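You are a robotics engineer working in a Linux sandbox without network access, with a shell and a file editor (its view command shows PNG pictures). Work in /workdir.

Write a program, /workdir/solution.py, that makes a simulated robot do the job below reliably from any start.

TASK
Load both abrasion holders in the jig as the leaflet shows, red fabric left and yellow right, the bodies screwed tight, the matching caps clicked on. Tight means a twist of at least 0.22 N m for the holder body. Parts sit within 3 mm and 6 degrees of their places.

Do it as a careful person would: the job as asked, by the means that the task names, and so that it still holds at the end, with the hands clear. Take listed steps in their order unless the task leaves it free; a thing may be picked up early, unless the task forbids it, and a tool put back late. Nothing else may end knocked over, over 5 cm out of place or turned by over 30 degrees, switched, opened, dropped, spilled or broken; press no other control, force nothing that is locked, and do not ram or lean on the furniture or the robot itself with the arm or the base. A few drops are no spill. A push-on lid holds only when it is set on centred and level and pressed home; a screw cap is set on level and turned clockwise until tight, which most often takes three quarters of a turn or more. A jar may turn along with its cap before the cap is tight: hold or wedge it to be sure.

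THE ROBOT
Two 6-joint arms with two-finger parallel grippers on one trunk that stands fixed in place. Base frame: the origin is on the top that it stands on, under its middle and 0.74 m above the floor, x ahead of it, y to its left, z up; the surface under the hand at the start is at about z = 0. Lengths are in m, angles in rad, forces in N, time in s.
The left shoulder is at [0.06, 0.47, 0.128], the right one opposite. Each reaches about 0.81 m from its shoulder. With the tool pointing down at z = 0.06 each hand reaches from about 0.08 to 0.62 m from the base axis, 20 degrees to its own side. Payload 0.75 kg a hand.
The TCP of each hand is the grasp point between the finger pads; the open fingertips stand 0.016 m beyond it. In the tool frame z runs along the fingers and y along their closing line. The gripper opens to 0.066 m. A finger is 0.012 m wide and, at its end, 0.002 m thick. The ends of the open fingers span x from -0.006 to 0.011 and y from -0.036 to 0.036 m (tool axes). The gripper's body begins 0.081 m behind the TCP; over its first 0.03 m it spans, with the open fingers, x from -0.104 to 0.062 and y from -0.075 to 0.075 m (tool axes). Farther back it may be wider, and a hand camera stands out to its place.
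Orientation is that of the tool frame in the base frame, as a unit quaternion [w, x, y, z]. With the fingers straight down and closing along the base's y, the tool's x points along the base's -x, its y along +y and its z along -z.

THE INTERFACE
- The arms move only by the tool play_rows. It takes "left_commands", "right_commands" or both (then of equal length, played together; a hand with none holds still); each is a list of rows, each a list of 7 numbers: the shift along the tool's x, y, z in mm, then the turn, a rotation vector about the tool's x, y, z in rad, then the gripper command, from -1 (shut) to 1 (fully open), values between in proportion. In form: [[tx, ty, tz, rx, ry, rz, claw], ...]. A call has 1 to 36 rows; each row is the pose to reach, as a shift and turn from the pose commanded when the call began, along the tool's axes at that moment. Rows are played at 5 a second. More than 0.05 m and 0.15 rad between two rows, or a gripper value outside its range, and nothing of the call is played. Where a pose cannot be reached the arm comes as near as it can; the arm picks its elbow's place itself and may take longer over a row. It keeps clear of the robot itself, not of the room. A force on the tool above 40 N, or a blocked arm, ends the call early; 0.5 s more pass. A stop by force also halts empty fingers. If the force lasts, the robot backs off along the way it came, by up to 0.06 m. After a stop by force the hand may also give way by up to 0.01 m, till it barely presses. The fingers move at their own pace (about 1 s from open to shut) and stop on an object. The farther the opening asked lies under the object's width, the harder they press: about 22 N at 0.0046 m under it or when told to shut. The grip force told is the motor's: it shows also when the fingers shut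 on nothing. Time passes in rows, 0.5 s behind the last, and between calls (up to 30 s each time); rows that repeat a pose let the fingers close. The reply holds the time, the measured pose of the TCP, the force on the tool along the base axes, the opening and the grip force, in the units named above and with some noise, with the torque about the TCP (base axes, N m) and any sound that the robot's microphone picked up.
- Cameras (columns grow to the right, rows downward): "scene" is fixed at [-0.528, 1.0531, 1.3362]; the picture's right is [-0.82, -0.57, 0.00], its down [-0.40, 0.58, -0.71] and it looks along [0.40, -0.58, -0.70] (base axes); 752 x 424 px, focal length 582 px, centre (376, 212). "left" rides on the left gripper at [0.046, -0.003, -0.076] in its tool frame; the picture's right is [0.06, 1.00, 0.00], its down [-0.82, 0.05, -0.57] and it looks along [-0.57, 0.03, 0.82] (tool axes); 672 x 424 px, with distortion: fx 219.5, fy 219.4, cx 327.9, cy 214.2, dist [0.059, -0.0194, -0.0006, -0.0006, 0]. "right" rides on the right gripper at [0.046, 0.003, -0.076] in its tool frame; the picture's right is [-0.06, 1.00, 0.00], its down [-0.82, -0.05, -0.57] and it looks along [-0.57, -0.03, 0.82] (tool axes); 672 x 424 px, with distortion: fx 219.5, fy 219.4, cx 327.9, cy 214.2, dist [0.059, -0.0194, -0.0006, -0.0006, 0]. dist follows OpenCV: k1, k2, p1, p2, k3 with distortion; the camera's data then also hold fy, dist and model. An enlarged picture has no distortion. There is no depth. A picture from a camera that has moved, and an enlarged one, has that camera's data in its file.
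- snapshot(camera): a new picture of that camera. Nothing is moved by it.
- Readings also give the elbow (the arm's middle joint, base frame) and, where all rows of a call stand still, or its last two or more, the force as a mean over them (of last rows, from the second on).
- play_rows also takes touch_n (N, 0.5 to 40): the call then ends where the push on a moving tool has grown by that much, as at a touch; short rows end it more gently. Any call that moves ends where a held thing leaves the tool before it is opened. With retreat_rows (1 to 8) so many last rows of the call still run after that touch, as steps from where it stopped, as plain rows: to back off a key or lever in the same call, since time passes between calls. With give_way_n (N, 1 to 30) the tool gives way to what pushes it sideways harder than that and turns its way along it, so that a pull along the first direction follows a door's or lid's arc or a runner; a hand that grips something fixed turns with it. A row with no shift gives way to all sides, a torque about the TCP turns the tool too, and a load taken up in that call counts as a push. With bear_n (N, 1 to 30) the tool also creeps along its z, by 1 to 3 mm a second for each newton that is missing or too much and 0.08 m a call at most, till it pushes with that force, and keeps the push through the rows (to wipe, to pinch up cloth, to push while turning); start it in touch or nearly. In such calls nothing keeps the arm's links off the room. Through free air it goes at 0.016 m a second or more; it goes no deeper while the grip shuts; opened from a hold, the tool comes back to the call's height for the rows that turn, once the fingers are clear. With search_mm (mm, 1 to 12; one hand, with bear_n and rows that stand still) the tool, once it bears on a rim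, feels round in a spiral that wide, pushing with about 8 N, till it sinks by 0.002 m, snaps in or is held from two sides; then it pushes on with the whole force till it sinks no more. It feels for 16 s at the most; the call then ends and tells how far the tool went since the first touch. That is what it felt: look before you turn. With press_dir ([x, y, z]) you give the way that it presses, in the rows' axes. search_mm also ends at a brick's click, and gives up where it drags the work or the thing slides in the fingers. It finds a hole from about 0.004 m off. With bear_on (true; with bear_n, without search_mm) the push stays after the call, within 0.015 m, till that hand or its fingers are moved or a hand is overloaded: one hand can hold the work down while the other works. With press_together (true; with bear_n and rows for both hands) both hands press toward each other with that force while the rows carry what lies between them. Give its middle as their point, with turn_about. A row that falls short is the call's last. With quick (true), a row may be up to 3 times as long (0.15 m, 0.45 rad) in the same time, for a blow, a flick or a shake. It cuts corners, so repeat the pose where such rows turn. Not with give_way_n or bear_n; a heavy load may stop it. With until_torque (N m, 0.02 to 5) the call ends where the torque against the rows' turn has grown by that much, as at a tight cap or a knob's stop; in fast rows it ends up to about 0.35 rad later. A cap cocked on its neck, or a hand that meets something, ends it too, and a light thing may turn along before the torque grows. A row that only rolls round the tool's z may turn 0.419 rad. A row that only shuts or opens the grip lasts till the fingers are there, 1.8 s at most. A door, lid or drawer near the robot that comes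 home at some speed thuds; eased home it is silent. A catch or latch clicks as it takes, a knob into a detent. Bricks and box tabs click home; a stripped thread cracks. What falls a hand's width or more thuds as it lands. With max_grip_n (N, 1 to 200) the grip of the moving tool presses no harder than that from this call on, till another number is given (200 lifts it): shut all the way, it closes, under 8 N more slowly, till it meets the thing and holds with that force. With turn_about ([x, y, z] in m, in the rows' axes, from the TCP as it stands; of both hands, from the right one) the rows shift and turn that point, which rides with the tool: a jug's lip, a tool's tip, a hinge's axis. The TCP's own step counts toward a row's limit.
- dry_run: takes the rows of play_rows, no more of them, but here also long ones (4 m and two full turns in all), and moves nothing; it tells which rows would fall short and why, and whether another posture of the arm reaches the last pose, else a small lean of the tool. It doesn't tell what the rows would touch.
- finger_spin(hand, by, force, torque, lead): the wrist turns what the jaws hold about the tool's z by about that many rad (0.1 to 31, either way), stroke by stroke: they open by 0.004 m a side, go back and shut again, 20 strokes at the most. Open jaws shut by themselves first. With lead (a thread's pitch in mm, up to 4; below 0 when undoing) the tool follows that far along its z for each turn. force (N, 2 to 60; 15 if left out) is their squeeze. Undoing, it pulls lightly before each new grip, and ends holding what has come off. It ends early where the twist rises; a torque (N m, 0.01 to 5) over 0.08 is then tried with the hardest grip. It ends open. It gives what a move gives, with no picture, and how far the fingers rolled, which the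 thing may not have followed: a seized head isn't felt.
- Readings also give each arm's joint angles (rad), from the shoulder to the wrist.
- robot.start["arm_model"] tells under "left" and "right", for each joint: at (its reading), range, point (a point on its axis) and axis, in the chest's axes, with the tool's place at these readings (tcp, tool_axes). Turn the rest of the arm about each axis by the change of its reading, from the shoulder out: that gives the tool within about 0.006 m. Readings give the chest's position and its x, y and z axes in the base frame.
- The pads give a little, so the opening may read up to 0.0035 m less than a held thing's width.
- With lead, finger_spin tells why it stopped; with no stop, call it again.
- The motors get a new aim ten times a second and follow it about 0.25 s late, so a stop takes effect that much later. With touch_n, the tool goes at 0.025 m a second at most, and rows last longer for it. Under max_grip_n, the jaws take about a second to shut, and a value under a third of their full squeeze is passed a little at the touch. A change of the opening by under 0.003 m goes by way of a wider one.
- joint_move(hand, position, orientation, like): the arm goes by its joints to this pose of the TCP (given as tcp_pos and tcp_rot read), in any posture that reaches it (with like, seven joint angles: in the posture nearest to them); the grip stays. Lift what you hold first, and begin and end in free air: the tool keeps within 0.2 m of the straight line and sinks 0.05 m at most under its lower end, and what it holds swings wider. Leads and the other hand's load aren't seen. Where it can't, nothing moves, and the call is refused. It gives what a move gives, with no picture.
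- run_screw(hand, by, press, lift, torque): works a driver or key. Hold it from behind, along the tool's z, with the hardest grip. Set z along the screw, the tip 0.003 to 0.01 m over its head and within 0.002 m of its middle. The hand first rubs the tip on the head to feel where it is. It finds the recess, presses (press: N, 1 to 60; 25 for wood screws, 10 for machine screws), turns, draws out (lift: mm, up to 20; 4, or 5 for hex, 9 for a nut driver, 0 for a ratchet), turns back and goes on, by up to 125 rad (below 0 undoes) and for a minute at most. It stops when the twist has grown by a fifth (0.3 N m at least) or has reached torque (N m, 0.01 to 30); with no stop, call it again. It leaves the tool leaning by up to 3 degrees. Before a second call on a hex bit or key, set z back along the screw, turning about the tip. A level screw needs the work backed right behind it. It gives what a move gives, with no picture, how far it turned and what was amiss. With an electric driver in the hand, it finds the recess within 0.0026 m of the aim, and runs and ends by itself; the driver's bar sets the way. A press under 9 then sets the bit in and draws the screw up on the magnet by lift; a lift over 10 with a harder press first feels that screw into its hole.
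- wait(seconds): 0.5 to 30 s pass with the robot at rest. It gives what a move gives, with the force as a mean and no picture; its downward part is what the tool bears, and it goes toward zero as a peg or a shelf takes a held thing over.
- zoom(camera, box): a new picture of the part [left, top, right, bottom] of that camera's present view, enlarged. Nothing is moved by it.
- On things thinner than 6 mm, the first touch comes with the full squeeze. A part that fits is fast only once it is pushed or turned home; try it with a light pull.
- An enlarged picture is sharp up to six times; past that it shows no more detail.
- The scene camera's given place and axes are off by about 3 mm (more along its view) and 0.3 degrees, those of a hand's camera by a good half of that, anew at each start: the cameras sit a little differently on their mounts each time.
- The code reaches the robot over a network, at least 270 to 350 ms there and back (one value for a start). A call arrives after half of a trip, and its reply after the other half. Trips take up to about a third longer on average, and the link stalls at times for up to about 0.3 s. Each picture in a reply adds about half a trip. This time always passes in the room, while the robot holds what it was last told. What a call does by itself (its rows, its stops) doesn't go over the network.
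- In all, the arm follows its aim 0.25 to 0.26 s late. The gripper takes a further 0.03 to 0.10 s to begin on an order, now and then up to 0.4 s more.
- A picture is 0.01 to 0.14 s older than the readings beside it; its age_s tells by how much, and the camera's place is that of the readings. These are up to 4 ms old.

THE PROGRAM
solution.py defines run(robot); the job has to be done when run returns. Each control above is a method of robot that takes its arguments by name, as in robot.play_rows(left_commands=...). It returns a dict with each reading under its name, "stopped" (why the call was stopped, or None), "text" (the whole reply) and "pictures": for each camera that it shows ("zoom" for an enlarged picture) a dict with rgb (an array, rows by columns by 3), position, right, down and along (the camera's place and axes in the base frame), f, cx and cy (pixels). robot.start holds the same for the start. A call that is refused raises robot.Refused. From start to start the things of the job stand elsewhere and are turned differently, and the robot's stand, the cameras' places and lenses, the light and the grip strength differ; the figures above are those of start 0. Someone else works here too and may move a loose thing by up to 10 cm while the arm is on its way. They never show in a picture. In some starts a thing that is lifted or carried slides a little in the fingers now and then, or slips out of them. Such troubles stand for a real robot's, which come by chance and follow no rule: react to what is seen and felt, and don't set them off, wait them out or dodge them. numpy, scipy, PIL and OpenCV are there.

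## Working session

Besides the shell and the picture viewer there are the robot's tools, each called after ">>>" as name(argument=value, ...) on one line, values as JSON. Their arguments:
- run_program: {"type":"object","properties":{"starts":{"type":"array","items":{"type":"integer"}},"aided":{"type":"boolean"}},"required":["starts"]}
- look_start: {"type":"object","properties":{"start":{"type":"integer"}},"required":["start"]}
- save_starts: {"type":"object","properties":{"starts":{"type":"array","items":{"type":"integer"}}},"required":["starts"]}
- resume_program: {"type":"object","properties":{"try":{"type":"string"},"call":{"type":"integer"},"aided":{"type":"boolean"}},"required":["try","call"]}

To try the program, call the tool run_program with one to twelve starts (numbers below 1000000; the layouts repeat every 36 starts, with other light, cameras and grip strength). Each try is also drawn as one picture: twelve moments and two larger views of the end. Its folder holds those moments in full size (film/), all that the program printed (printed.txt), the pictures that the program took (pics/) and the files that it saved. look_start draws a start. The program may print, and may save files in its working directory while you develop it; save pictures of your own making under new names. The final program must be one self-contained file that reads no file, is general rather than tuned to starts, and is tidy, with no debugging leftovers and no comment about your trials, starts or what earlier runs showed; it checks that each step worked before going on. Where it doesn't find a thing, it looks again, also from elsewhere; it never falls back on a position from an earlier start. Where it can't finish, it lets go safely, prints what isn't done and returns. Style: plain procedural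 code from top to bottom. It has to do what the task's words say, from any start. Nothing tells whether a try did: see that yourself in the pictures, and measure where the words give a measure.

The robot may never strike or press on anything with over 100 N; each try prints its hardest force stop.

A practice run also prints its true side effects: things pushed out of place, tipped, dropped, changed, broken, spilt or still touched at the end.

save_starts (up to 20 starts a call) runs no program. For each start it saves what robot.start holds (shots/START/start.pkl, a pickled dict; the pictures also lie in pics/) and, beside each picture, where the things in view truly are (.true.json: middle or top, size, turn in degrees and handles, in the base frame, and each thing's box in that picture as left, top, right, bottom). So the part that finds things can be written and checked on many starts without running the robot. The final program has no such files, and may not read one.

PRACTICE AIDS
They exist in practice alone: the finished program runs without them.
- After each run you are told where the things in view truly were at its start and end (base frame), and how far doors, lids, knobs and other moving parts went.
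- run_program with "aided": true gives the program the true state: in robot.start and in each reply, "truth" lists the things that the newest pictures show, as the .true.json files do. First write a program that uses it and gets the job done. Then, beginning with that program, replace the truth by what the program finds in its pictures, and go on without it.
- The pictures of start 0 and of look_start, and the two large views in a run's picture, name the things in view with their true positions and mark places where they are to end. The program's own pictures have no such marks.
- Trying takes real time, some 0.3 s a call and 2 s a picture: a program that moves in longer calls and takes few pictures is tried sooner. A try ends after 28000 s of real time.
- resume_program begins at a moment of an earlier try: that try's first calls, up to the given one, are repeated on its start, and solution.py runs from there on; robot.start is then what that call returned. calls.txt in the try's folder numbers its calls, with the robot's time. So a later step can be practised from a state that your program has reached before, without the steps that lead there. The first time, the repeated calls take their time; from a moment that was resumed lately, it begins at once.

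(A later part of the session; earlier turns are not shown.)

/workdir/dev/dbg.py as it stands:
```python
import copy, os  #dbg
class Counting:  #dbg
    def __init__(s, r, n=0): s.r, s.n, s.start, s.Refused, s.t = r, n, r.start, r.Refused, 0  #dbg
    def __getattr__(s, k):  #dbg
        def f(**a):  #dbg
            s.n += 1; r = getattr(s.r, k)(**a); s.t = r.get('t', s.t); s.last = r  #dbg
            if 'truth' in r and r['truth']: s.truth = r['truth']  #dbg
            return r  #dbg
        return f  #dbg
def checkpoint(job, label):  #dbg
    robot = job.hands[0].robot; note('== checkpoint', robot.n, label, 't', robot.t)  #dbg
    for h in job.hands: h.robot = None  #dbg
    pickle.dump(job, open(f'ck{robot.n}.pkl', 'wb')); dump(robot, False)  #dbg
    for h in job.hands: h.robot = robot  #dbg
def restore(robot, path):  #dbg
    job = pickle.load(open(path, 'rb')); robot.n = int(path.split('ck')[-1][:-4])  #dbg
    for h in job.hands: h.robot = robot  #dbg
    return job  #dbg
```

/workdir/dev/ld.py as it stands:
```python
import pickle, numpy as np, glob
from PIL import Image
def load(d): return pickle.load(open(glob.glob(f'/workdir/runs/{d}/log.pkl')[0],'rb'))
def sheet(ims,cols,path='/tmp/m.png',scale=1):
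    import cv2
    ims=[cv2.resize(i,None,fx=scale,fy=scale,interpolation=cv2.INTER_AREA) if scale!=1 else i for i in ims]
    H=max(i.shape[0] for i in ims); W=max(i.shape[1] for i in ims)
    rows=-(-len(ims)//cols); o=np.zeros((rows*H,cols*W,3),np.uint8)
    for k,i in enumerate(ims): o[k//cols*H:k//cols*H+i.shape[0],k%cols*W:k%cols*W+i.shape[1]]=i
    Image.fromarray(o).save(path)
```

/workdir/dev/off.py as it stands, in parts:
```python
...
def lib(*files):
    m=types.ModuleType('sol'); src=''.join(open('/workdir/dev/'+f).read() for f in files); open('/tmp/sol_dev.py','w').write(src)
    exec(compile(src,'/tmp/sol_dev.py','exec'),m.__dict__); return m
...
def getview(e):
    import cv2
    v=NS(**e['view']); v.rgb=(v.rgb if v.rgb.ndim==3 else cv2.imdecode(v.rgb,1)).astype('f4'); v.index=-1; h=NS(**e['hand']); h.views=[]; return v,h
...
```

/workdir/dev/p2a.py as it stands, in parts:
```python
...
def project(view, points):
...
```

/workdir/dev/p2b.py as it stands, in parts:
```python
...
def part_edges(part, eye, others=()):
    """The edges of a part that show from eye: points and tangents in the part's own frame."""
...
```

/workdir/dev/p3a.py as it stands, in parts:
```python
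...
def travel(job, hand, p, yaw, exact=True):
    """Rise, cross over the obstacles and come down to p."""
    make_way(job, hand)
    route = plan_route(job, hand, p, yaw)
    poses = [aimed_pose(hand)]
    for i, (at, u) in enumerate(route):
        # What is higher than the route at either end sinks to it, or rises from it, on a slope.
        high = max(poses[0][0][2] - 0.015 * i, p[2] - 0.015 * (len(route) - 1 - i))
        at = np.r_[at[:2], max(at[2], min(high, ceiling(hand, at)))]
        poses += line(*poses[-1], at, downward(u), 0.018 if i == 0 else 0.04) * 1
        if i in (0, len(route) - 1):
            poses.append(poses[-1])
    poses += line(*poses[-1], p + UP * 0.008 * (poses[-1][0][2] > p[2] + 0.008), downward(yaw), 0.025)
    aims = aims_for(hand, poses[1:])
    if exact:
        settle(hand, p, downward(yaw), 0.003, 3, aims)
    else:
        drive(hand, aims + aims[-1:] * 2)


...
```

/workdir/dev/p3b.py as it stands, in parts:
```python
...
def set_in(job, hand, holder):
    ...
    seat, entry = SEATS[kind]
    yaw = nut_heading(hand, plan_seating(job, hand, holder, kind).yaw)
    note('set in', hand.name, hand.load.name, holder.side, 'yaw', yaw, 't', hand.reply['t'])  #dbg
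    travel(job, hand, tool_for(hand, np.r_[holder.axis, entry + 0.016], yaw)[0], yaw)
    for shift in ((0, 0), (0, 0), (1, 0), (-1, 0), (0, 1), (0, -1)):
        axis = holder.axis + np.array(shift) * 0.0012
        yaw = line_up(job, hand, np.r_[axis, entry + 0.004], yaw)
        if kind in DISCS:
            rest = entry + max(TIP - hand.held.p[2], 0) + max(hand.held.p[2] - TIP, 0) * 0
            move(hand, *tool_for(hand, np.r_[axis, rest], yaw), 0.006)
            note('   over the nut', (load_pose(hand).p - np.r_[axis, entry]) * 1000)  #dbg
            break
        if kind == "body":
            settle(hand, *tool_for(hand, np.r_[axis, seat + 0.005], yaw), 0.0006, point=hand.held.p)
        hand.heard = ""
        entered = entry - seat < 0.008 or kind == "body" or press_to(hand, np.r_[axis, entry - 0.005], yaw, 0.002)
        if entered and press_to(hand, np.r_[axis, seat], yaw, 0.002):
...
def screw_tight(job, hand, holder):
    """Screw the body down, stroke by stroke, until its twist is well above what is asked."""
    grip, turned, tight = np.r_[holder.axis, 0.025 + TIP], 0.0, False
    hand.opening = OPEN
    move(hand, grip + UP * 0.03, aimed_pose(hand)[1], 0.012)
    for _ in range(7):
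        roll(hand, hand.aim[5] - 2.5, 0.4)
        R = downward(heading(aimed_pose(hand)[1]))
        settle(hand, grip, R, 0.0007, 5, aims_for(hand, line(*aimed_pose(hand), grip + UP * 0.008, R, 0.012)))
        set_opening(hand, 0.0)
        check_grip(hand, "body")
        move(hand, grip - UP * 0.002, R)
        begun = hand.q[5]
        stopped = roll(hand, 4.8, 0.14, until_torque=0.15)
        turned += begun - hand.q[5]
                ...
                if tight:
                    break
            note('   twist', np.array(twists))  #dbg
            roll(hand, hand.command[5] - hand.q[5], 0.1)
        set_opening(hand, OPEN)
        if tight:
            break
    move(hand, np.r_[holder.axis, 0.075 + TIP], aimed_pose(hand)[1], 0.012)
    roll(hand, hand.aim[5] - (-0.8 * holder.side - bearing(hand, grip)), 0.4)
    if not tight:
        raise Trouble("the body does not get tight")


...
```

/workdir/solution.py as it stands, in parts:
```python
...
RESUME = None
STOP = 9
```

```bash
        raise Trouble("the body does not get tight")


def inspect(job, hand, holder, part):
    """Check in a picture that the part sits in its place, and learn where exactly the next one has to go."""
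    seat = BODY_TIGHT if part.kind == "body" else SEATS[part.kind][0]
    view = look_at_jig(job, hand)
    hidden = dict(others=holder.parts, floor=0.0123)
    expected = placed(part.kind, np.r_[holder.axis, seat])
    spin = 0.04 if part.kind == "nut" else 0
    seen = fit_part(view, expected, np.array([0.001, 0.001, 0, 0, 0, spin]), 0.002, **hidden)
    free = fit_part(view, expected, np.array([0.003, 0.003, 0.003, 0.05, 0.05, spin]), 0.004, **hidden)
    note('   inspect', view.index, part.name, seen.support, seen.x * 1000, free.support, free.x * 1000)  #dbg
    note('   truth', [(t['name'], t['centre'][:2], t['foot_top_z'], t['tilt']) for t in getattr(hand.robot, 'truth', []) if np.hypot(*(np.array(t['centre'][:2]) - holder.axis)) < 0.035 and abs(t['foot_top_z'][0] - seat) < 0.012 and part.name.split()[-1] in t['name']])  #dbg
    part.p, part.R = seen.p, seen.R
    if part.kind in ("nut", "body"):
        holder.axis = seen.p[:2]
    if part.kind in ("spindle", "weight"):
        spindle = part if part.kind == "spindle" else holder.parts[-1]
        view = look_closely(hand, spindle.p + UP * 0.085, 0.015)
        others = [other for other in (*holder.parts, part) if other is not spindle]
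        seen = fit_part(view, spindle, np.array([0.002, 0.002, 0, 0, 0, 0]), 0.003, others, floor=0.11)
        note('   spindle top', view.index, seen.support, seen.x * 1000)  #dbg
        if seen.support > 0.4:
            holder.axis = seen.p[:2]


def install(job, holder, name):
    """Put the next part into the holder."""
    candidates = [part for part in job.parts if part.name == name and part.place != "jig"]
    if not candidates:
        raise Trouble(f"no {name} was found")
    part = max(candidates, key=lambda part: part.p[1] * holder.side)
    takers = [hand for hand in job.hands if plan_seating(job, hand, holder, part.kind)]
    if not takers:
        raise Trouble("the jig is out of reach")
    hand = fetch(job, part, takers)
    set_in(job, hand, holder)
    if part.kind in DISCS:
        level = SEATS[part.kind][0] + height(part.kind)
        note('   felt', (feel_height(hand, holder.axis, level) - level) * 1000)
    if part.kind == "body":
        screw_tight(job, hand, holder)
    inspect(job, hand, holder, part)
    holder.parts.append(part)


def clear_the_jig(job):
    """Move aside any weight or cap that the gripper would not get at once the spindles stand in the holders."""
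    for part in [part for part in job.parts if part.place == "mat"]:
        later = np.concatenate([posts(job, part)] + [[[*holder.axis, 0.011, 0.136], [*holder.axis, 0.028, 0.116]]
                                                     for holder in job.holders])
        plans = [plan for plan in (plan_grip(hand, part, later) for hand in job.hands) if plan]
        if all(plan.room < 0.002 for plan in plans):
            hand = fetch(job, part, job.hands)
            stopover = plan_stopover(job, part, hand, [hand], later)
            set_down(job, hand, stopover.spot, stopover.yaw)


def make_safe(job):
    """After a mishap: stand what is still held on the mat, or open the fingers, and rise."""
    hand = job.working
    if hand is None:
        return
    part, job.wary = hand.load, False
    if part is not None and hand.width > GRIPS[part.kind].width - 0.005:
        stopover = plan_stopover(job, part, hand, [hand], posts(job, part))
        set_down(job, hand, stopover.spot, stopover.yaw)
        return
    hand.load = None
    p, R = pose(hand)
    set_opening(hand, min(max(hand.opening, hand.width + 0.012), OPEN))
    move(hand, np.r_[p[:2], min(p[2] + 0.05, max(ceiling(hand, p), p[2]))], downward(heading(R)), 0.012)


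def persist(job, step, *arguments):
    """Do a step; if it goes wrong, search the table anew and try again."""
    for attempt in range(4):
        job.wary = attempt < 2
        try:
            return step(job, *arguments)
        except Trouble as trouble:
            note('!! trouble', trouble)  #dbg
            if attempt == 3:
                raise
            make_safe(job)
            survey(job, job.doubts)
            job.doubts = []


def new_job(robot):
    job = SimpleNamespace(hands=[new_hand(robot, name) for name in ("left", "right")], jig=None, leaflet=None,
                          parts=[], holders=[], working=None, doubts=[], wary=True)
    for side, colour in ((1, "red"), (-1, "yellow")):
        names = ["nut", colour + " fabric", "foam", "insert", "body", "spindle", "weight", colour + " cap"]
        job.holders.append(SimpleNamespace(side=side, colour=colour, names=names, parts=[], axis=None))
    return job


def get_ready(job):
    for hand in job.hands:
        move(hand, np.array([0.27, 0.42 * hand.side, 0.2]), downward(0), 0.04)
    find_jig(job)
    for holder in job.holders:
        holder.axis = job.jig[:2] + [0, POCKET * holder.side]
    views = []
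    for hand in sorted(job.hands, key=lambda hand: hand is not job.working):
        views += calibrate(job, hand)
    survey(job, views)


def run(robot):
    robot = Counting(robot)  #dbg
    job = new_job(robot)
    if RESUME: job = restore(robot, RESUME)  #dbg
    try:
        if not RESUME:  #dbg-if
            get_ready(job)
        for step in range(8):
            if step > STOP: break  #dbg
            if step == 5:
                persist(job, clear_the_jig)
            for holder in job.holders:
                if len(holder.parts) > step: continue  #dbg
                checkpoint(job, holder.names[step])  #dbg
                persist(job, install, holder, holder.names[step])
        for hand in job.hands:
            park(job, hand)
    except (Trouble, robot.Refused) as trouble:
        print("Stopped:", trouble)
    finally:  #dbg
        print('t', robot.t, [len(h.parts) for h in job.holders], [t for t in TEXT if t.startswith('!!')][:6]); dump(robot)  #dbg
E
cat > build.py <<'E'
"""build.py [final] [RESUME=path] [STOP=n]"""
import sys,re
src=''.join(open('/workdir/dev/'+f).read() for f in('p1.py','dbg.py','p2a.py','p2b.py','p2c.py','p3a.py','p3b.py'))
opt=dict(a.split('=') for a in sys.argv[1:] if '=' in a)
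if 'final' in sys.argv:
    out=[]; dedent=None
    for l in src.split('\n'):
        ind=len(l)-len(l.lstrip())
        if dedent is not None and l.strip():
            if ind>dedent: l=l[4:]
            else: dedent=None
        if l.endswith('#dbg-if'): dedent=ind; continue
        if not l.endswith('#dbg'): out.append(l)
    src='\n'.join(out)
else:
    src+=f"RESUME = {opt.get('RESUME')!r}\nSTOP = {opt.get('STOP',9)}\n"
open(opt.get('OUT','/workdir/solution.py'),'w').write(src); compile(src,'s','exec'); print(len(src.split('\n')),'lines')
E
python build.py; python -m pyflakes ../solution.py 2>&1 | head
```

```text
1680 lines
python3.13: No module named pyflakes
```

```bash
cd /workdir/dev; sed -i 's/roll(hand, hand.aim\[5\] - 2.5, 0.4)/roll(hand, hand.aim[5] - 2.5, 0.14)/; s/bearing(hand, grip)), 0.4)/bearing(hand, grip)), 0.14)/; s/ + max(hand.held.p\[2\] - TIP, 0) \* 0//; s/0.018 if i == 0 else 0.04) \* 1/0.018 if i == 0 else 0.04)/' p3b.py p3a.py
python build.py STOP=1
```

```text
1680 lines
```

>>> run_program(starts=[1,11], aided=true)

```text
start 1: the program ran to its end; ended at 434 s after 202 calls; force stops 0; side effects: none; picture: runs/014_start1/film.png
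truly, at the start (base frame, m): ring nut middle [0.309, 0.294, 0.007], turned 82.0 degrees; red fabric disc middle [0.364, -0.018, 0.016], turned 92.0 degrees; foam disc middle [0.362, 0.225, 0.021], turned 90.0 degrees; steel insert middle [0.305, 0.445, 0.009], turned -112.0 degrees; spindle middle [0.362, 0.086, 0.051], turned 90.0 degrees; loading weight middle [0.065, 0.246, 0.012], turned -34.0 degrees; ring nut middle [0.31, -0.111, 0.007], turned -103.0 degrees; yellow fabric disc middle [0.362, 0.152, 0.02], turned 90.0 degrees; foam disc middle [0.361, -0.084, 0.015], turned 81.0 degrees; steel insert middle [0.139, -0.302, 0.009], turned -108.0 degrees; spindle middle [0.362, 0.034, 0.051], turned 90.0 degrees; loading weight middle [0.2, -0.217, 0.012], turned 87.0 degrees; holder body middle [0.501, 0.28, 0.021], turned 180.0 degrees; red marker cap middle [0.313, -0.023, 0.008], turned 6.0 degrees; holder body middle [0.136, 0.025, 0.021], turned 63.0 degrees; yellow marker cap middle [0.204, 0.275, 0.008], turned -129.0 degrees
truly, at the end (base frame, m): ring nut middle [0.262, 0.11, 0.015], turned 30.0 degrees; red fabric disc middle [0.261, 0.11, 0.012], turned 95.0 degrees; foam disc middle [0.362, 0.225, 0.021], turned 90.0 degrees; steel insert middle [0.305, 0.445, 0.009], turned -112.0 degrees; spindle middle [0.362, 0.086, 0.051], turned 90.0 degrees; loading weight middle [0.065, 0.246, 0.012], turned -34.0 degrees; ring nut middle [0.262, 0.01, 0.015], turned -30.0 degrees; yellow fabric disc middle [0.262, 0.011, 0.012], turned -168.0 degrees; foam disc middle [0.361, -0.084, 0.015], turned 81.0 degrees; steel insert middle [0.139, -0.302, 0.009], turned -108.0 degrees; spindle middle [0.362, 0.034, 0.051], turned 90.0 degrees; loading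 weight middle [0.2, -0.217, 0.012], turned 87.0 degrees; holder body middle [0.501, 0.28, 0.021], turned 180.0 degrees; red marker cap middle [0.313, -0.023, 0.008], turned 6.0 degrees; holder body middle [0.136, 0.025, 0.021], turned 63.0 degrees; yellow marker cap middle [0.204, 0.275, 0.008], turned -129.0 degrees
t 434.1 [2, 2] []

start 11: the program ran to its end; ended at 649 s after 253 calls; force stops 0; side effects: none; picture: runs/014_start11/film.png
truly, at the start (base frame, m): ring nut middle [0.175, -0.123, 0.007], turned -82.0 degrees; red fabric disc middle [0.36, -0.138, 0.02], turned 89.0 degrees; foam disc middle [0.362, 0.126, 0.021], turned 89.0 degrees; steel insert middle [0.255, 0.181, 0.009], turned -92.0 degrees; spindle middle [0.362, -0.014, 0.051], turned 90.0 degrees; loading weight middle [0.128, 0.035, 0.012], turned -46.0 degrees; ring nut middle [0.192, -0.471, 0.007], turned 144.0 degrees; yellow fabric disc middle [0.363, 0.041, 0.018], turned 85.0 degrees; foam disc middle [0.36, -0.194, 0.021], turned 94.0 degrees; steel insert middle [0.177, -0.31, 0.009], turned -155.0 degrees; spindle middle [0.362, -0.066, 0.051], turned 90.0 degrees; loading weight middle [0.413, -0.462, 0.012], turned -136.0 degrees; holder body middle [0.184, 0.142, 0.021], turned -100.0 degrees; red marker cap middle [0.486, -0.298, 0.008], turned -25.0 degrees; holder body middle [0.138, -0.227, 0.021], turned -100.0 degrees; yellow marker cap middle [0.491, 0.221, 0.008], turned -27.0 degrees
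truly, at the end (base frame, m): ring nut middle [0.262, 0.011, 0.015], turned 150.0 degrees; red fabric disc middle [0.36, -0.138, 0.02], turned 89.0 degrees; foam disc middle [0.362, 0.126, 0.021], turned 89.0 degrees; steel insert middle [0.255, 0.181, 0.009], turned -92.0 degrees; spindle middle [0.362, -0.014, 0.051], turned 90.0 degrees; loading weight middle [0.128, 0.035, 0.012], turned -46.0 degrees; ring nut middle [0.141, -0.493, 0.007], turned 140.0 degrees; foam disc middle [0.36, -0.194, 0.021], turned 94.0 degrees; steel insert middle [0.177, -0.31, 0.009], turned -155.0 degrees; spindle middle [0.362, -0.066, 0.051], turned 90.0 degrees; loading weight middle [0.413, -0.462, 0.012], turned -136.0 degrees; holder body middle [0.184, 0.142, 0.021], turned -100.0 degrees; red marker cap middle [0.486, -0.298, 0.008], turned -25.0 degrees; holder body middle [0.138, -0.227, 0.021], turned -100.0 degrees; yellow marker cap middle [0.491, 0.221, 0.008], turned -27.0 degrees; leaflet middle [0.506, -0.023, 0.133], turned -88.0 degrees
Stopped: no nut was found
t 648.8 [1, 0] ['!! trouble the right arm was stopped (stopped in row 5 (right hand): the held thing left the tool; the commanded pose is now the measured one)', '!! trouble the nut is not where it was', '!! trouble no nut was found', '!! trouble no nut was found', '!! trouble no nut was found']
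```

```bash
cd /workdir/runs; cut -c1-150 014_start1/notes.txt | grep -v "disc\|spindle \[" | sed -n '14,110p'; echo; grep -n -A32 "^pick right nut" 014_start11/notes.txt | cut -c1-220 | head -60
```

```text
   cal right [ -0.87   0.59  -0.1   63.78  -4.96 -24.87   0.02  -0.    17.28  -7.58  -0.03  -0.07   0.1   -0.09  -0.    -0.     0.  ]
   jig fit 18 [0.26 0.72 0.5 ] [-0.14 -0.1   0.02] 318 0.9 0.19
   cal right [-16.95  -3.81   3.59  61.78  -2.28 -40.66  -5.06   0.44  10.3   -2.57  -0.76  -0.29   0.43  -0.13  -0.02  -0.01   0.05]
   jig fit 20 [-0.2   0.6   0.27] [-0.2   0.18  0.04] 328 0.94 0.17
   cal right [-13.03  -4.12   3.66  60.55   0.29 -36.75  -2.01   0.33  11.78  -2.87  -0.74  -2.68   0.77  -0.1   -0.38  -0.04   0.04]
   jig fit 22 [ 0.05 -0.02  0.78] [-0.02  0.09  0.03] 365 0.92 0.11
   cal right [-15.84  -4.85   5.18  60.62  -0.67 -39.6    7.19   0.68  10.55  -2.18  -0.4   -2.69   0.42  -0.19  -0.36   0.     0.01]
   jig fit 24 [ 0.92 -0.4  -0.17] [ 0.12  0.14 -0.04] 297 1.0 0.09
   cal right [-15.33  -5.07   5.93  60.19  -1.48 -38.91   7.44   0.75  10.71  -2.25  -0.29  -2.92   0.63  -0.18  -0.39  -0.     0.01]
   leaflet 0.95 [496.49 -16.34 105.  ]
survey 15 [('red cap', 321, -22, 6.0), ('yellow cap', 213, 275, 3.8), ('nut', 319, -110, 3.7), ('foam', 147, -301, 3.0), ('body', 144, 26, 2.9), ('wei
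survey 16 [('red cap', 321, -22, 9.9), ('nut', 319, -110, 5.8), ('yellow cap', 213, 275, 5.2), ('body', 144, 26, 5.0), ('weight', 208, -215, 4.4), ('i
== checkpoint 67 nut t 151.8
pick left nut [319.45 294.37   0.02] yaw -0.7 room 52.43 t 122.2
   settle 0 [ 2.26 -0.51  3.98] [ 1.21 -8.05 -5.92 -7.67  2.52  6.46] [0. 0. 0. 0. 0. 0.]
   settle 1 [-0.52  0.03  0.77] [-1.09 -2.69  0.21  3.68  2.66 -6.28] [ 1.21 -8.05 -5.92 -7.67  2.52  6.46]
   seen 70 nut 0.74 [-1.5   0.02  0.53] [-0.  0.  1.]
   settle 0 [-0.14  0.18  0.14] [ 1.28  1.   -1.91 -2.9   4.36  7.08] [ 0.66 -9.39 -5.82 -5.83  3.84  3.32]
   settle 0 [ 0.93 -0.92 -0.13] [ 1.55  4.38 -5.33 -1.85  1.87  2.93] [ 1.3  -8.89 -6.78 -7.28  6.02  6.86]
   settle 1 [ 0.33 -0.84  0.58] [ 1.19  0.92 -3.77  0.74  3.13 -3.59] [ 2.08 -6.7  -9.44 -8.2   6.96  8.32]
   lower [ 0.18 -0.26  0.81]
   gripped nut 43.2 21.2 [0.28 0.36 0.49]
set in left nut 1 yaw -1.64 t 192.5
   settle 0 [ 0.88  1.26 -3.15] [-1.12  5.88  2.7  -5.17 -3.41 -1.72] [ 2.08 -6.7  -9.44 -8.2   6.96  8.32]
   jig fit 78 [ 0.09 -0.32  0.14] [ 0.11 -0.04  0.  ] 220 0.73 0.17
   trim [ 0.16 -0.14  0.05]
   held 79 nut 0.73 [ 0.54  0.28 -0.33  3.3  27.73 -6.48] 0.73 [  0.54   0.42  -0.31   3.5   29.78 -11.94]
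   settle 0 [-1.54  0.44 -0.02] [ 3.42 -0.03  0.19 -1.41  4.64  6.64] [  0.95  -0.83  -6.74 -13.37   3.55   6.6 ]
   settle 1 [ 0.17  0.37 -0.84] [ 0.5   1.17  1.4  -2.69 -1.79 -1.15] [  2.66  -0.84  -6.64 -14.08   5.87   9.92]
   jig fit 82 [ 0.07 -0.34  0.18] [ 0.09 -0.01 -0.  ] 216 0.74 0.15
   trim [ 0.23 -0.34  0.16]
   held 83 nut 0.74 [ 0.25  0.09 -0.04  7.56  3.01  0.02] 0.75 [ 0.25  0.02 -0.05  4.93  3.35  1.7 ]
   settle 0 [-0.45  0.15  0.59] [-1.1  -2.49  1.65  4.05  0.02 -3.59] [  2.66  -0.84  -6.64 -14.08   5.87   9.92]
   jig fit 85 [-0.09 -0.18  0.15] [0.09 0.02 0.01] 218 0.73 0.14
   trim [ 0.13 -0.37  0.23]
   held 86 nut 0.74 [ 0.13  0.18 -0.02  0.38  0.02  0.08] 0.74 [ 0.15  0.23  0.01  4.24  0.8  -3.48]
   settle 0 [ 0.18 -0.37  0.91] [-2.22  0.41 -4.18  4.73  4.9  -0.9 ] [  2.66  -0.84  -6.64 -14.08   5.87   9.92]
   lined up [ 0.18 -0.37  0.91]
   pressed [0.81 0.96 2.22] [-0.5  1.8 14.2]
   pressed [1.07 0.66 1.2 ] [-0.9  0.7 16.4]
   jig fit 92 [ 0.22  0.03 -0.3 ] [ 0.02  0.02 -0.02] 270 0.76 0.14
   trim [ 0.29 -0.32 -0.08]
   inspect 92 nut 0.68 [-0.36  0.2   0.   -0.    0.   -0.66] 0.67 [-0.46  0.43  0.88 -0.91 13.55 -2.19]
   truth [('ring nut', [0.261, 0.11], [0.008, 0.022], 0)]
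== checkpoint 93 nut t 216.8
pick right nut [ 319.78 -110.49   -1.02] yaw 0.7 room 14.29 t 170.9
   settle 0 [0.16 2.66 8.78] [  0.62 -16.74  -4.81   6.01   1.05   3.35] [0. 0. 0. 0. 0. 0.]
   settle 1 [-0.89  1.03 -1.67] [ 3.46  5.86 -3.41 -1.15  1.87  0.7 ] [  0.62 -16.74  -4.81   6.01   1.05   3.35]
   jig fit 96 [ 0.29 -1.18  1.09] [-0.02  0.15 -0.08] 94 0.86 0.18
   trim [ 0.07 -1.26  0.98]
   seen 96 nut 0.67 [ 0.05 -0.35  1.31] [-0.  0.  1.]
   settle 0 [ 0.02 -0.6   1.94] [-1.52 -9.86  9.19  1.78 -8.75 -1.11] [  4.08 -10.88  -8.22   4.86   2.92   4.04]
   settle 0 [-0.19  0.05  1.  ] [ 1.94  0.81 -5.19 -3.84  8.86  5.39] [  2.55 -20.73   0.97   6.63  -5.83   2.94]
   lower [0.5  0.67 0.4 ]
   gripped nut 43.4 21.1 [ 0.81 -0.39 -0.67]
set in right nut -1 yaw 2.04 t 242.3
   settle 0 [ 1.3  -1.24 -1.74] [-0.69  7.57 -7.71 -6.74 10.85  4.07] [  2.55 -20.73   0.97   6.63  -5.83   2.94]
   jig fit 103 [ 0.1   1.51 -0.58] [-0.11  0.04  0.01] 140 0.48 0.16
   held 104 nut 0.67 [  0.33  -0.61   0.21  -1.79 -27.96  -0.01] 0.73 [  0.78  -1.31   0.4   -6.55 -40.15   3.32]
   settle 0 [-0.37 -0.35 -1.82] [ 0.97  0.33  5.71 -1.39 -5.9   0.77] [  1.87 -13.17  -6.74  -0.11   5.02   7.  ]
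   settle 1 [ 0.43  0.34 -0.31] [-0.61  0.09  0.88  0.26 -3.37 -3.17] [  2.35 -13.    -3.89  -0.8    2.07   7.39]
   jig fit 107 [-0.08  1.67 -0.76] [-0.1  -0.02  0.02] 129 0.47 0.15
   held 108 nut 0.77 [  0.32   0.23   0.47   3.77 -32.15   2.35] 0.77 [  0.3    0.24   0.43   0.45 -32.37   4.43]
   settle 0 [ 0.52  0.57 -0.74] [ 0.39  1.18  0.39 -2.22 -4.4   1.23] [  2.35 -13.    -3.89  -0.8    2.07   7.39]
   settle 1 [0.44 0.93 1.67] [  0.34   3.12 -11.48  -1.1    9.4    0.17] [  2.55 -12.41  -3.69  -1.91  -0.13   8.01]
   settle 2 [-0.41  0.55  0.57] [ 1.81 -0.04 -1.89 -1.66  1.04 -0.54] [  2.72 -10.86  -9.43  -2.46   4.57   8.09]
   jig fit 112 [-0.16  1.75 -0.67] [-0.11 -0.    0.  ] 136 0.49 0.17
   held 113 nut 0.76 [ 0.14  0.09  0.12  3.79 -0.34 -0.69] 0.76 [ 0.12  0.23  0.14  9.08 -1.2   2.53]
   lined up [ 0.09 -0.13  0.48]
   pressed [-0.21  0.27  4.17] [ 1.5  3.4 17.4]
   pressed [-0.13 -0.14  3.78] [ 0.3 -0.7 19. ]
   jig fit 117 [ 0.16  1.51 -0.58] [-0.1  -0.03  0.01] 135 0.48 0.15
   held 118 nut 0.79 [  0.    -0.39  -0.21  12.67   9.01 -17.47] 0.79 [  0.03  -0.67  -0.22   9.51  10.17 -21.58]
   settle 0 [-0.04 -0.92 -0.26] [-1.21 -2.23  5.    1.52 -1.67 -1.95] [  2.72 -10.86  -9.43  -2.46   4.57   8.09]
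   settle 1 [ 0.15 -0.46  0.24] [-1.86 -2.83  4.27  3.08 -2.69 -0.22] [  2.11 -11.97  -6.93  -1.7    3.73   7.12]
   jig fit 121 [-0.01  1.59 -0.9 ] [-0.09  0.01  0.  ] 130 0.49 0.15
   held 122 nut 0.78 [ 0.07  0.29  0.06  3.11  0.22 -3.61] 0.79 [ 0.06  0.18  0.04 -0.82  1.23 -2.33]
   settle 0 [-0.36  0.67  1.55] [ 0.17 -3.24  0.44  2.23 -1.19  3.26] [  2.11 -11.97  -6.93  -1.7    3.73   7.12]
   settle 1 [0.67 0.2  1.3 ] [ 1.2   0.08 -4.57 -5.37  4.15 -0.32] [  2.2  -13.59  -6.71  -0.59   3.14   8.75]
   settle 2 [-0.45 -0.51 -0.65] [ 0.2  -3.34  8.3   0.52 -6.57  2.42] [  2.8  -13.55  -8.99  -3.27   5.21   8.59]
   jig fit 126 [ 0.08  1.47 -0.58] [-0.12 -0.    0.04] 148 0.52 0.16
   held 127 nut 0.79 [ 0.18  0.05 -0.05 -1.16  0.9   2.85] 0.79 [ 0.17  0.09 -0.05  0.14  0.47  5.74]
   lined up [ 0.14 -0.89 -0.65]
   pressed [-0.2  -0.64  0.77] [ 0.4  4.9 14.5]
   jig fit 131 [ 0.09  1.4  -0.77] [-0.04  0.05  0.05] 217 0.63 0.17
   trim [0.05 0.08 0.2 ]
   inspect 131 nut 0.75 [ 0.46  0.19  0.    0.    0.   -0.71] 0.75 [ 0.5   0.17  0.43 13.08  1.7  -1.55]
   truth [('ring nut', [0.262, 0.01], [0.008, 0.022], 0)]
== checkpoint 132 red fabric t 287.9
pick left red fabric [371.   -17.57  15.9 ] yaw -1.57 room -5.27 t 222.3
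   settle 0 [-0.15 -0.61 -3.77] [ -0.63  14.61 -15.59   4.03   8.08 -10.96] [  2.66  -0.84  -6.64 -14.08   5.87   9.92]
   settle 1 [-0.15 -0.9   3.58] [ 0.8  -3.67 -4.87  0.64  2.31  4.49] [  2.03  13.77 -22.24 -10.05  13.95  -1.04]
   jig fit 135 [0.49 0.76 0.07] [ 0.    0.05 -0.05] 64 0.42 0.14
   seen 135 red fabric 1.0 [ 0.85 -1.02 -2.15] [0.05 0.56 0.83]
   settle 0 [-0.33  0.78 -2.34] [-0.05 -1.75 11.18 -0.43 -6.72 -2.34] [  2.84  10.1  -27.11  -9.41  16.25   3.45]
   settle 0 [0.56 0.45 1.54] [-0.78 -3.06  0.76 -1.27  1.1   0.04] [  2.78   8.34 -15.93  -9.84   9.53   1.11]
   lower [-0.27  2.29 -1.74]

32:pick right nut [ 195.96 -106.3    -0.95] yaw 0.7 room 17.35 t 61.9
33-   settle 0 [0.48 1.87 5.65] [ 2.62 -9.05 -8.88 -4.77  8.44 10.07] [0. 0. 0. 0. 0. 0.]
34-   settle 1 [ 0.06 -0.44 -0.52] [ 0.41 -1.83  4.57 -1.99 -5.4   0.2 ] [ 2.62 -9.05 -8.88 -4.77  8.44 10.07]
35-   jig fit 45 [-0.06 -0.16 -0.14] [-0.03  0.01 -0.08] 295 0.81 0.11
36-   trim [-0.03 -0.27 -0.16]
37-   seen 45 nut 0.67 [ 0.35 -0.12  0.58] [-0. -0.  1.]
38-   settle 0 [ 1.25 -0.16 -0.01] [-0.92 -0.57  0.92 -5.47 -2.68  0.98] [ 2.82 -9.97 -6.59 -5.76  5.74 10.17]
39-   settle 0 [ 0.42  0.34 -0.22] [-3.01 -0.15  1.13  5.07 -4.32 -7.3 ] [  2.36 -10.25  -6.13  -8.5    4.4   10.66]
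40-   lower [ 0.41 -0.47  0.78]
41-   gripped nut 42.9 24.6 [-0.09 -0.77 -0.4 ]
42-set in right nut 1 yaw -0.42 t 111.0
43-   reply 52 112.9 ['stopped in row 5 (right hand): the held thing left the tool; the commanded pose is now the measured one']
44-!! trouble the right arm was stopped (stopped in row 5 (right hand): the held thing left the tool; the commanded pose is now the measured one)
45-   disc foam 0.63 [ 0.  0. 19.] [0. 0. 1.]
46-   disc yellow fabric 0.57 [  0.   -14.52  16.96] [-0.   -0.63  0.78]
47-   disc red fabric 0.84 [-4. -4. 19.] [0. 0. 1.]
48-   disc foam 0.8 [-2. 10. 19.] [0. 0. 1.]
49-   spindle [0.76 0.74 0.75 0.69 0.   0.   0.   0.  ]
50-   spindle [0.69 0.7  0.   0.62 0.68 0.   0.   0.  ]
51-survey 15 [('weight', 148, 52, 3.4), ('weight', 432, -444, 2.5), ('nut', 195, -106, 2.4), ('insert', 276, 196, 1.6), ('body', 204, 159, 1.5), ('body', 158, -210, 1.2), ('nut', 212, -453, 1.3), ('insert', 197, -292, 1.
52-   disc foam 0.73 [ 0.  0. 19.] [0. 0. 1.]
53-   disc yellow fabric 0.6 [  0.   -14.52  16.96] [-0.   -0.63  0.78]
54-   disc red fabric 0.87 [-2. -4. 19.] [0. 0. 1.]
55-   disc foam 0.78 [-2. 10. 19.] [0. 0. 1.]
56-   spindle [0.   0.   0.68 0.66 0.   0.   0.   0.   0.76 0.74 0.   0.   0.75 0.69 0.   0.   0.   0.   0.   0.  ]
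57-   spindle [0.79 0.   0.7  0.   0.   0.   0.69 0.   0.7  0.   0.   0.   0.   0.62 0.   0.68 0.   0.   0.   0.  ]
58-survey 16 [('weight', 148, 52, 6.8), ('red cap', 506, -281, 4.6), ('nut', 195, -106, 4.6), ('yellow cap', 513, 236, 4.0), ('insert', 276, 196, 3.9), ('body', 204, 159, 3.2), ('insert', 197, -292, 2.8), ('weight', 432,
59:pick right nut [ 195.34 -106.1    -1.2 ] yaw 0.87 room 11.69 t 224.0
60-   settle 0 [-3.11 -0.01  5.73] [  4.48 -24.35  12.26   7.61  -9.2  -12.53] [  2.36 -10.25  -6.13  -8.5    4.4   10.66]
61-   settle 1 [0.18 0.37 1.18] [-0.99 -1.54 -2.37  1.8   2.58 -1.68] [  6.85 -34.61   6.12  -0.89  -4.8   -1.87]
62-   jig fit 98 [-0.17 -0.25  0.2 ] [-0.09 -0.   -0.  ] 306 0.85 0.18
63-   trim [-0.17 -0.4   0.14]
64-   seen 98 nut 0.69 [ 0.06 -0.51  1.75] [-0. -0.  1.]
65-   settle 0 [ 0.8  -0.68  0.69] [-4.43 -0.81 -1.59  3.94  5.26 -6.52] [  6.35 -35.38   4.94   0.01  -3.51  -2.71]
66-   settle 0 [-0.56  0.2  -0.02] [ 3.85  1.   -1.44 -5.06  2.16 11.46] [  4.14 -35.78   4.15   1.98  -0.88  -5.97]
67-   lower [-0.37  0.29 -0.32]
68-   gripped nut 43.6 24.7 [-0.36 -0.32 -1.01]
69-set in right nut 1 yaw -1.3 t 259.8
70-   settle 0 [-3.03 -0.   -3.15] [ 5.56  2.21  6.96 -0.4  -4.78  7.65] [  4.14 -35.78   4.15   1.98  -0.88  -5.97]
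71-   settle 1 [-0.35 -0.4  -0.26] [-0.13 -0.14  1.14  1.2   0.96 -1.28] [  9.7  -33.57  11.1    1.58  -5.66   1.68]
72-   jig fit 106 [-0.55 -0.45  0.11] [0.22 0.05 0.  ] 200 0.7 0.14
73-   trim [-0.8  -0.5   0.07]
74-   held 107 nut 0.76 [ -0.2    0.61   0.36  -5.73 -17.81   3.19] 0.74 [ -0.23   0.72   0.37   3.13 -18.25   8.06]
75-   settle 0 [0.49 1.   1.54] [-0.11  0.77 -6.74 -0.04  4.04 -0.45] [  9.63 -33.64  11.67   2.18  -5.18   1.04]
76-   settle 1 [ 1.82 -1.01 -0.56] [-2.56  0.7   0.66 -3.51 -0.32 -1.86] [  9.58 -33.26   8.3    2.16  -3.16   0.82]
77-   settle 2 [-1.45  0.52  0.05] [ 2.6   1.21 -2.36  0.96  3.08  6.34] [  7.02 -32.55   8.96  -1.34  -3.48  -1.04]
78-   settle 3 [0.28 0.25 0.25] [-1.6   2.14 -4.72  3.12  3.99 -2.89] [  8.32 -31.95   7.78  -0.86  -1.94   2.13]
79-   jig fit 112 [ 0.12 -0.42  0.1 ] [0.23 0.06 0.03] 187 0.68 0.14
80-   trim [-0.75 -0.55 -0.03]
81-   held 113 nut 0.72 [-0.07  0.07  0.09 -4.17 -0.79  5.89] 0.73 [-0.06  0.14  0.09 -2.17 -0.62  3.22]
82-   lined up [-0.09  0.28  0.45]
83-   pressed [ 0.69  0.47 -0.11] [1.9 3.2 8.7]
84-   jig fit 117 [-0.05 -0.45  0.14] [ 0.13  0.01 -0.03] 252 0.77 0.13
85-   trim [-0.84 -0.79  0.  ]
86-   inspect 117 nut 0.72 [-0.15  0.47  0.   -0.   -0.    0.66] 0.71 [-0.14  0.69  0.66 -3.53  1.77  2.13]
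87-   truth [('ring nut', [0.262, 0.011], [0.008, 0.022], 0)]
88-== checkpoint 118 nut t 286.6
89:pick right nut [ 212.23 -453.49    1.25] yaw -0.0 room 8.75 t 286.6
90-   settle 0 [3.53 0.74 0.32] [-44.35  22.91 -12.43  38.57  -2.48 -60.24] [  8.32 -31.95   7.78  -0.86  -1.94   2.13]
91-   settle 1 [-0.08  0.07  0.3 ] [-5.02 -3.02  0.39  4.15  0.67 -6.69] [-36.03  -9.04  -4.65  37.71  -4.42 -58.11]
```

View /workdir/runs/014_start11/film.png

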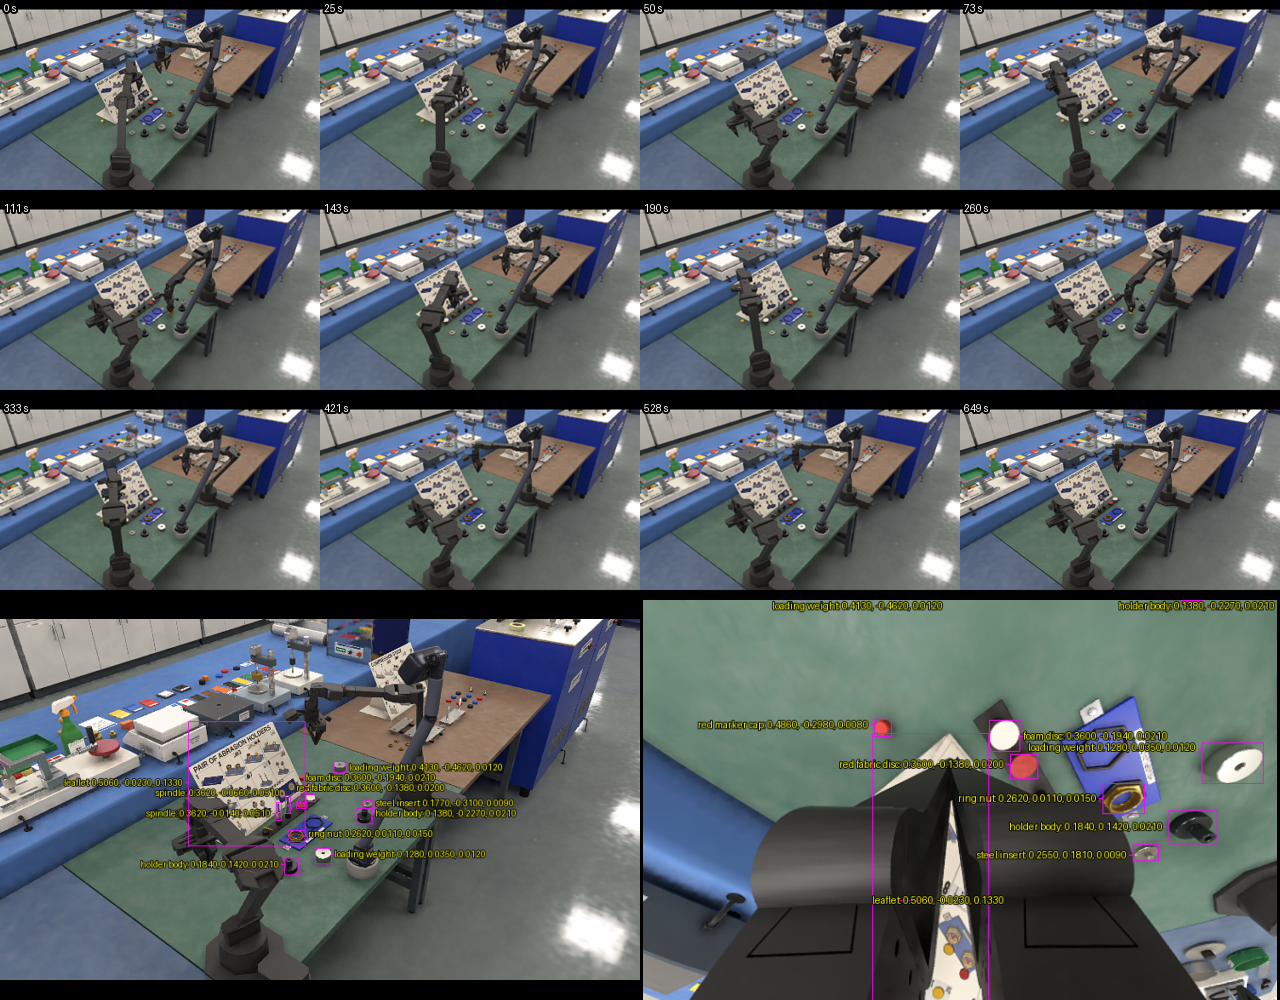

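```bash
cd /workdir/runs; sed -n '89,99p' 014_start11/notes.txt | cut -c1-200; grep "^survey" 014_start1/notes.txt | cut -c1-400; sed -n '/^pick left red fabric/,$p' 014_start1/notes.txt | grep -v "settle\|jig fit\|trim" | cut -c1-150; cd ../dev; cat > show.py <<'E'
"""show.py RUN idx... [full]: pictures with the fits made in them (start pose red, fit cyan; last two fits)"""
from off import *
import cv2
S=lib('p1.py','p2a.py','p2b.py')
L=load(sys.argv[1])['log']; ims=[]
sel=sys.argv[2:]; full='full' in sel; plain='plain' in sel
for i in [int(a) for a in sel if a.isdigit()]:
    e=L[i]; v,h=getview(e); fits=[] if plain else e.get('fits',[])
    im=(255*(v.rgb/255)**.8).astype('u1'); k=1 if full else 2
    im=cv2.resize(im,None,fx=k,fy=k,interpolation=cv2.INTER_CUBIC); c=np.array(im.shape[1::-1])/2
    if fits:
        f=max(fits[:3],key=lambda f:f['fit'].support) if not full else None
        for f in ([f] if f else fits):
            v.p,v.R=f['pose']; part=f['fit']; P,_=S.part_edges(part,v.p,f['args'][2]); W=part.p+P@part.R.T; U=S.project(v,W[W[:,2]>f['args'][5]])*k
            for q in U: cv2.circle(im,(int(q[0]),int(q[1])),k-1,(0,255,255),-1)
            if len(U): c=U.mean(0)
    if not full:
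        if v.focus[0]>240: im=cv2.resize(im,None,fx=480/im.shape[0],fy=480/im.shape[0],interpolation=cv2.INTER_AREA); c=np.array(im.shape[1::-1])/2
        x=int(np.clip(c[0],240,im.shape[1]-240)); y=int(np.clip(c[1],240,im.shape[0]-240)); im=im[y-240:y+240,x-240:x+240]
    im=np.ascontiguousarray(im); cv2.putText(im,str(i),(5,25),0,.9,(255,255,0),2); ims.append(im)
sheet(ims,min(len(ims),2 if full else 4),scale=1 if full else .8)
E
python - <<'E'
from off import *
L=load('014_start11')['log']
for i,e in enumerate(L):
    if e['kind']=='pic' and 110<i<135: print(i,e['h'],e['t'],[t['centre'] for t in e['truth'] if t['name']=='ring nut'])
E
```

```text
pick right nut [ 212.23 -453.49    1.25] yaw -0.0 room 8.75 t 286.6
   settle 0 [3.53 0.74 0.32] [-44.35  22.91 -12.43  38.57  -2.48 -60.24] [  8.32 -31.95   7.78  -0.86  -1.94   2.13]
   settle 1 [-0.08  0.07  0.3 ] [-5.02 -3.02  0.39  4.15  0.67 -6.69] [-36.03  -9.04  -4.65  37.71  -4.42 -58.11]
   seen 120 nut 0.14 [-9.82 -7.96 -0.27] [ 0. -0.  1.]
!! trouble the nut is not where it was
   disc foam 0.6 [ 0.  0. 19.] [0. 0. 1.]
   disc yellow fabric 0.57 [  0.   -14.52  16.96] [-0.   -0.63  0.78]
   disc red fabric 0.87 [-4. -4. 19.] [0. 0. 1.]
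   disc foam 0.8 [-2. 10. 19.] [0. 0. 1.]
   spindle [0.73 0.66 0.71 0.68 0.   0.   0.   0.   0.  ]
   spindle [0.73 0.68 0.   0.   0.67 0.7  0.   0.   0.  ]
survey 15 [('red cap', 321, -22, 6.0), ('yellow cap', 213, 275, 3.8), ('nut', 319, -110, 3.7), ('foam', 147, -301, 3.0), ('body', 144, 26, 2.9), ('weight', 208, -215, 2.6), ('nut', 319, 294, 1.9), ('insert', 314, 445, 2.0), ('weight', 74, 247, 1.0), ('body', 506, 279, 0.6)]
survey 16 [('red cap', 321, -22, 9.9), ('nut', 319, -110, 5.8), ('yellow cap', 213, 275, 5.2), ('body', 144, 26, 5.0), ('weight', 208, -215, 4.4), ('insert', 147, -301, 4.0), ('body', 509, 279, 3.5), ('nut', 319, 294, 3.4), ('insert', 314, 445, 2.8), ('weight', 74, 247, 1.9)]
pick left red fabric [371.   -17.57  15.9 ] yaw -1.57 room -5.27 t 222.3
   seen 135 red fabric 1.0 [ 0.85 -1.02 -2.15] [0.05 0.56 0.83]
   lower [-0.27  2.29 -1.74]
   gripped red fabric 36.5 20.7 [ 0.23  2.78 -2.14]
set down left red fabric [155.  112.5   0. ] yaw -1.4 t 314.3
   held 144 fabric 1.0 [ 2.    0.63 -0.47 -1.48  0.   -5.36] 1.0 [  1.98   0.59  -0.47  -1.59   0.   -13.65]
   down [ 1.46 -0.72 -1.02]
pick left red fabric [156.46 111.76   0.  ] yaw -1.4 room 27.25 t 331.5
   seen 150 red fabric 1.0 [-0.23 -3.1  -0.03] [0. 0. 1.]
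   lower [0.15 0.61 1.52]
   gripped red fabric 36.6 20.8 [0.55 0.51 1.62]
set in left red fabric 1 yaw -1.57 t 348.1
   held 159 fabric 0.92 [ 1.3   0.84 -0.15  6.8  -0.   -1.62] 0.91 [  1.25   1.01  -0.14   6.72  -0.   -11.13]
   held 163 fabric 0.93 [ 0.15 -0.09 -0.15  0.11 -0.   -4.25] 0.91 [  0.13   0.05  -0.14   1.77  -0.   -15.84]
   held 166 fabric 0.93 [ 0.11  0.26 -0.02  1.47 -0.   -0.53] 0.93 [ 0.06  0.39 -0.02  2.61 -0.   -6.59]
   lined up [-0.2  -0.94 -0.34]
   over the nut [ 0.24  0.71 -0.03]
   felt -0.1
   inspect 174 red fabric 0.59 [0. 0. 0. 0. 0. 0.] 0.85 [-1.04 -1.06  1.3  40.22 50.42 -0.  ]
   truth [('red fabric disc', [0.261, 0.11], [0.011, 0.013], 0)]
== checkpoint 175 yellow fabric t 375.8
pick left yellow fabric [371. 152.  19.] yaw -0.88 room -1.2 t 375.8
   seen 176 yellow fabric 1.0 [-0.09  0.61  0.1 ] [-0.  0.  1.]
   lower [0.12 0.31 0.57]
   gripped yellow fabric 36.5 21.0 [0.11 0.61 0.27]
set in left yellow fabric -1 yaw 0.87 t 392.1
   held 184 fabric 0.96 [ 0.31  1.03 -0.12  3.23 -0.   -1.57] 0.91 [  0.13   1.47  -0.12   2.53  -0.   -23.69]
   held 191 fabric 0.86 [ -0.16   0.38   0.13   2.37   0.   -12.98] 0.84 [ -0.29   0.72   0.15   0.97   0.   -30.74]
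   lined up [-0.42  0.37 -0.85]
   over the nut [-0.43  0.29  0.43]
   felt 0.05
   inspect 199 yellow fabric 0.79 [-0.8 -0.3 -0.   0.   0.   0. ] 0.0 [ 0.63  1.78 -3.16 -2.5  20.3  -0.  ]
   truth [('yellow fabric disc', [0.262, 0.011], [0.011, 0.013], 0)]
112 right 279.3 [[0.262, 0.01, 0.024], [0.192, -0.471, 0.007]]
113 right 279.3 [[0.262, 0.01, 0.024], [0.192, -0.471, 0.007]]
117 right 286.6 [[0.262, 0.011, 0.015], [0.192, -0.471, 0.007]]
120 right 297.1 [[0.262, 0.011, 0.015], [0.141, -0.493, 0.007]]
124 right 306.2 [[0.262, 0.011, 0.015], [0.141, -0.493, 0.007]]
126 right 309.8 [[0.262, 0.011, 0.015], [0.141, -0.493, 0.007]]
128 right 313.4 [[0.262, 0.011, 0.015], [0.141, -0.493, 0.007]]
130 right 316.9 [[0.262, 0.011, 0.015], [0.141, -0.493, 0.007]]
133 left 325.4 [[0.262, 0.011, 0.015], [0.141, -0.493, 0.007]]
```

```bash
cd /workdir/dev; python show.py 014_start11 120 124 126 128 full plain; python - <<'E'
from off import *
np.set_printoptions(suppress=True,precision=3,linewidth=200)
L=load('014_start11')['log']
for i in(118,119):
    e=L[i]; print(e['kind'],e['n'],e['q'],e['pose'][0],e['r']['right_force'])
E
```

```text
move 32 [-0.054 -0.627  2.682  0.039  1.077 -0.063] [ 0.22  -0.453  0.066] [-0.6, -1.8, 3.8]
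move 7 [-0.015 -0.653  2.695  0.005  1.08  -0.01 ] [ 0.216 -0.453  0.066] [-1.3, 0.9, 4.7]
```

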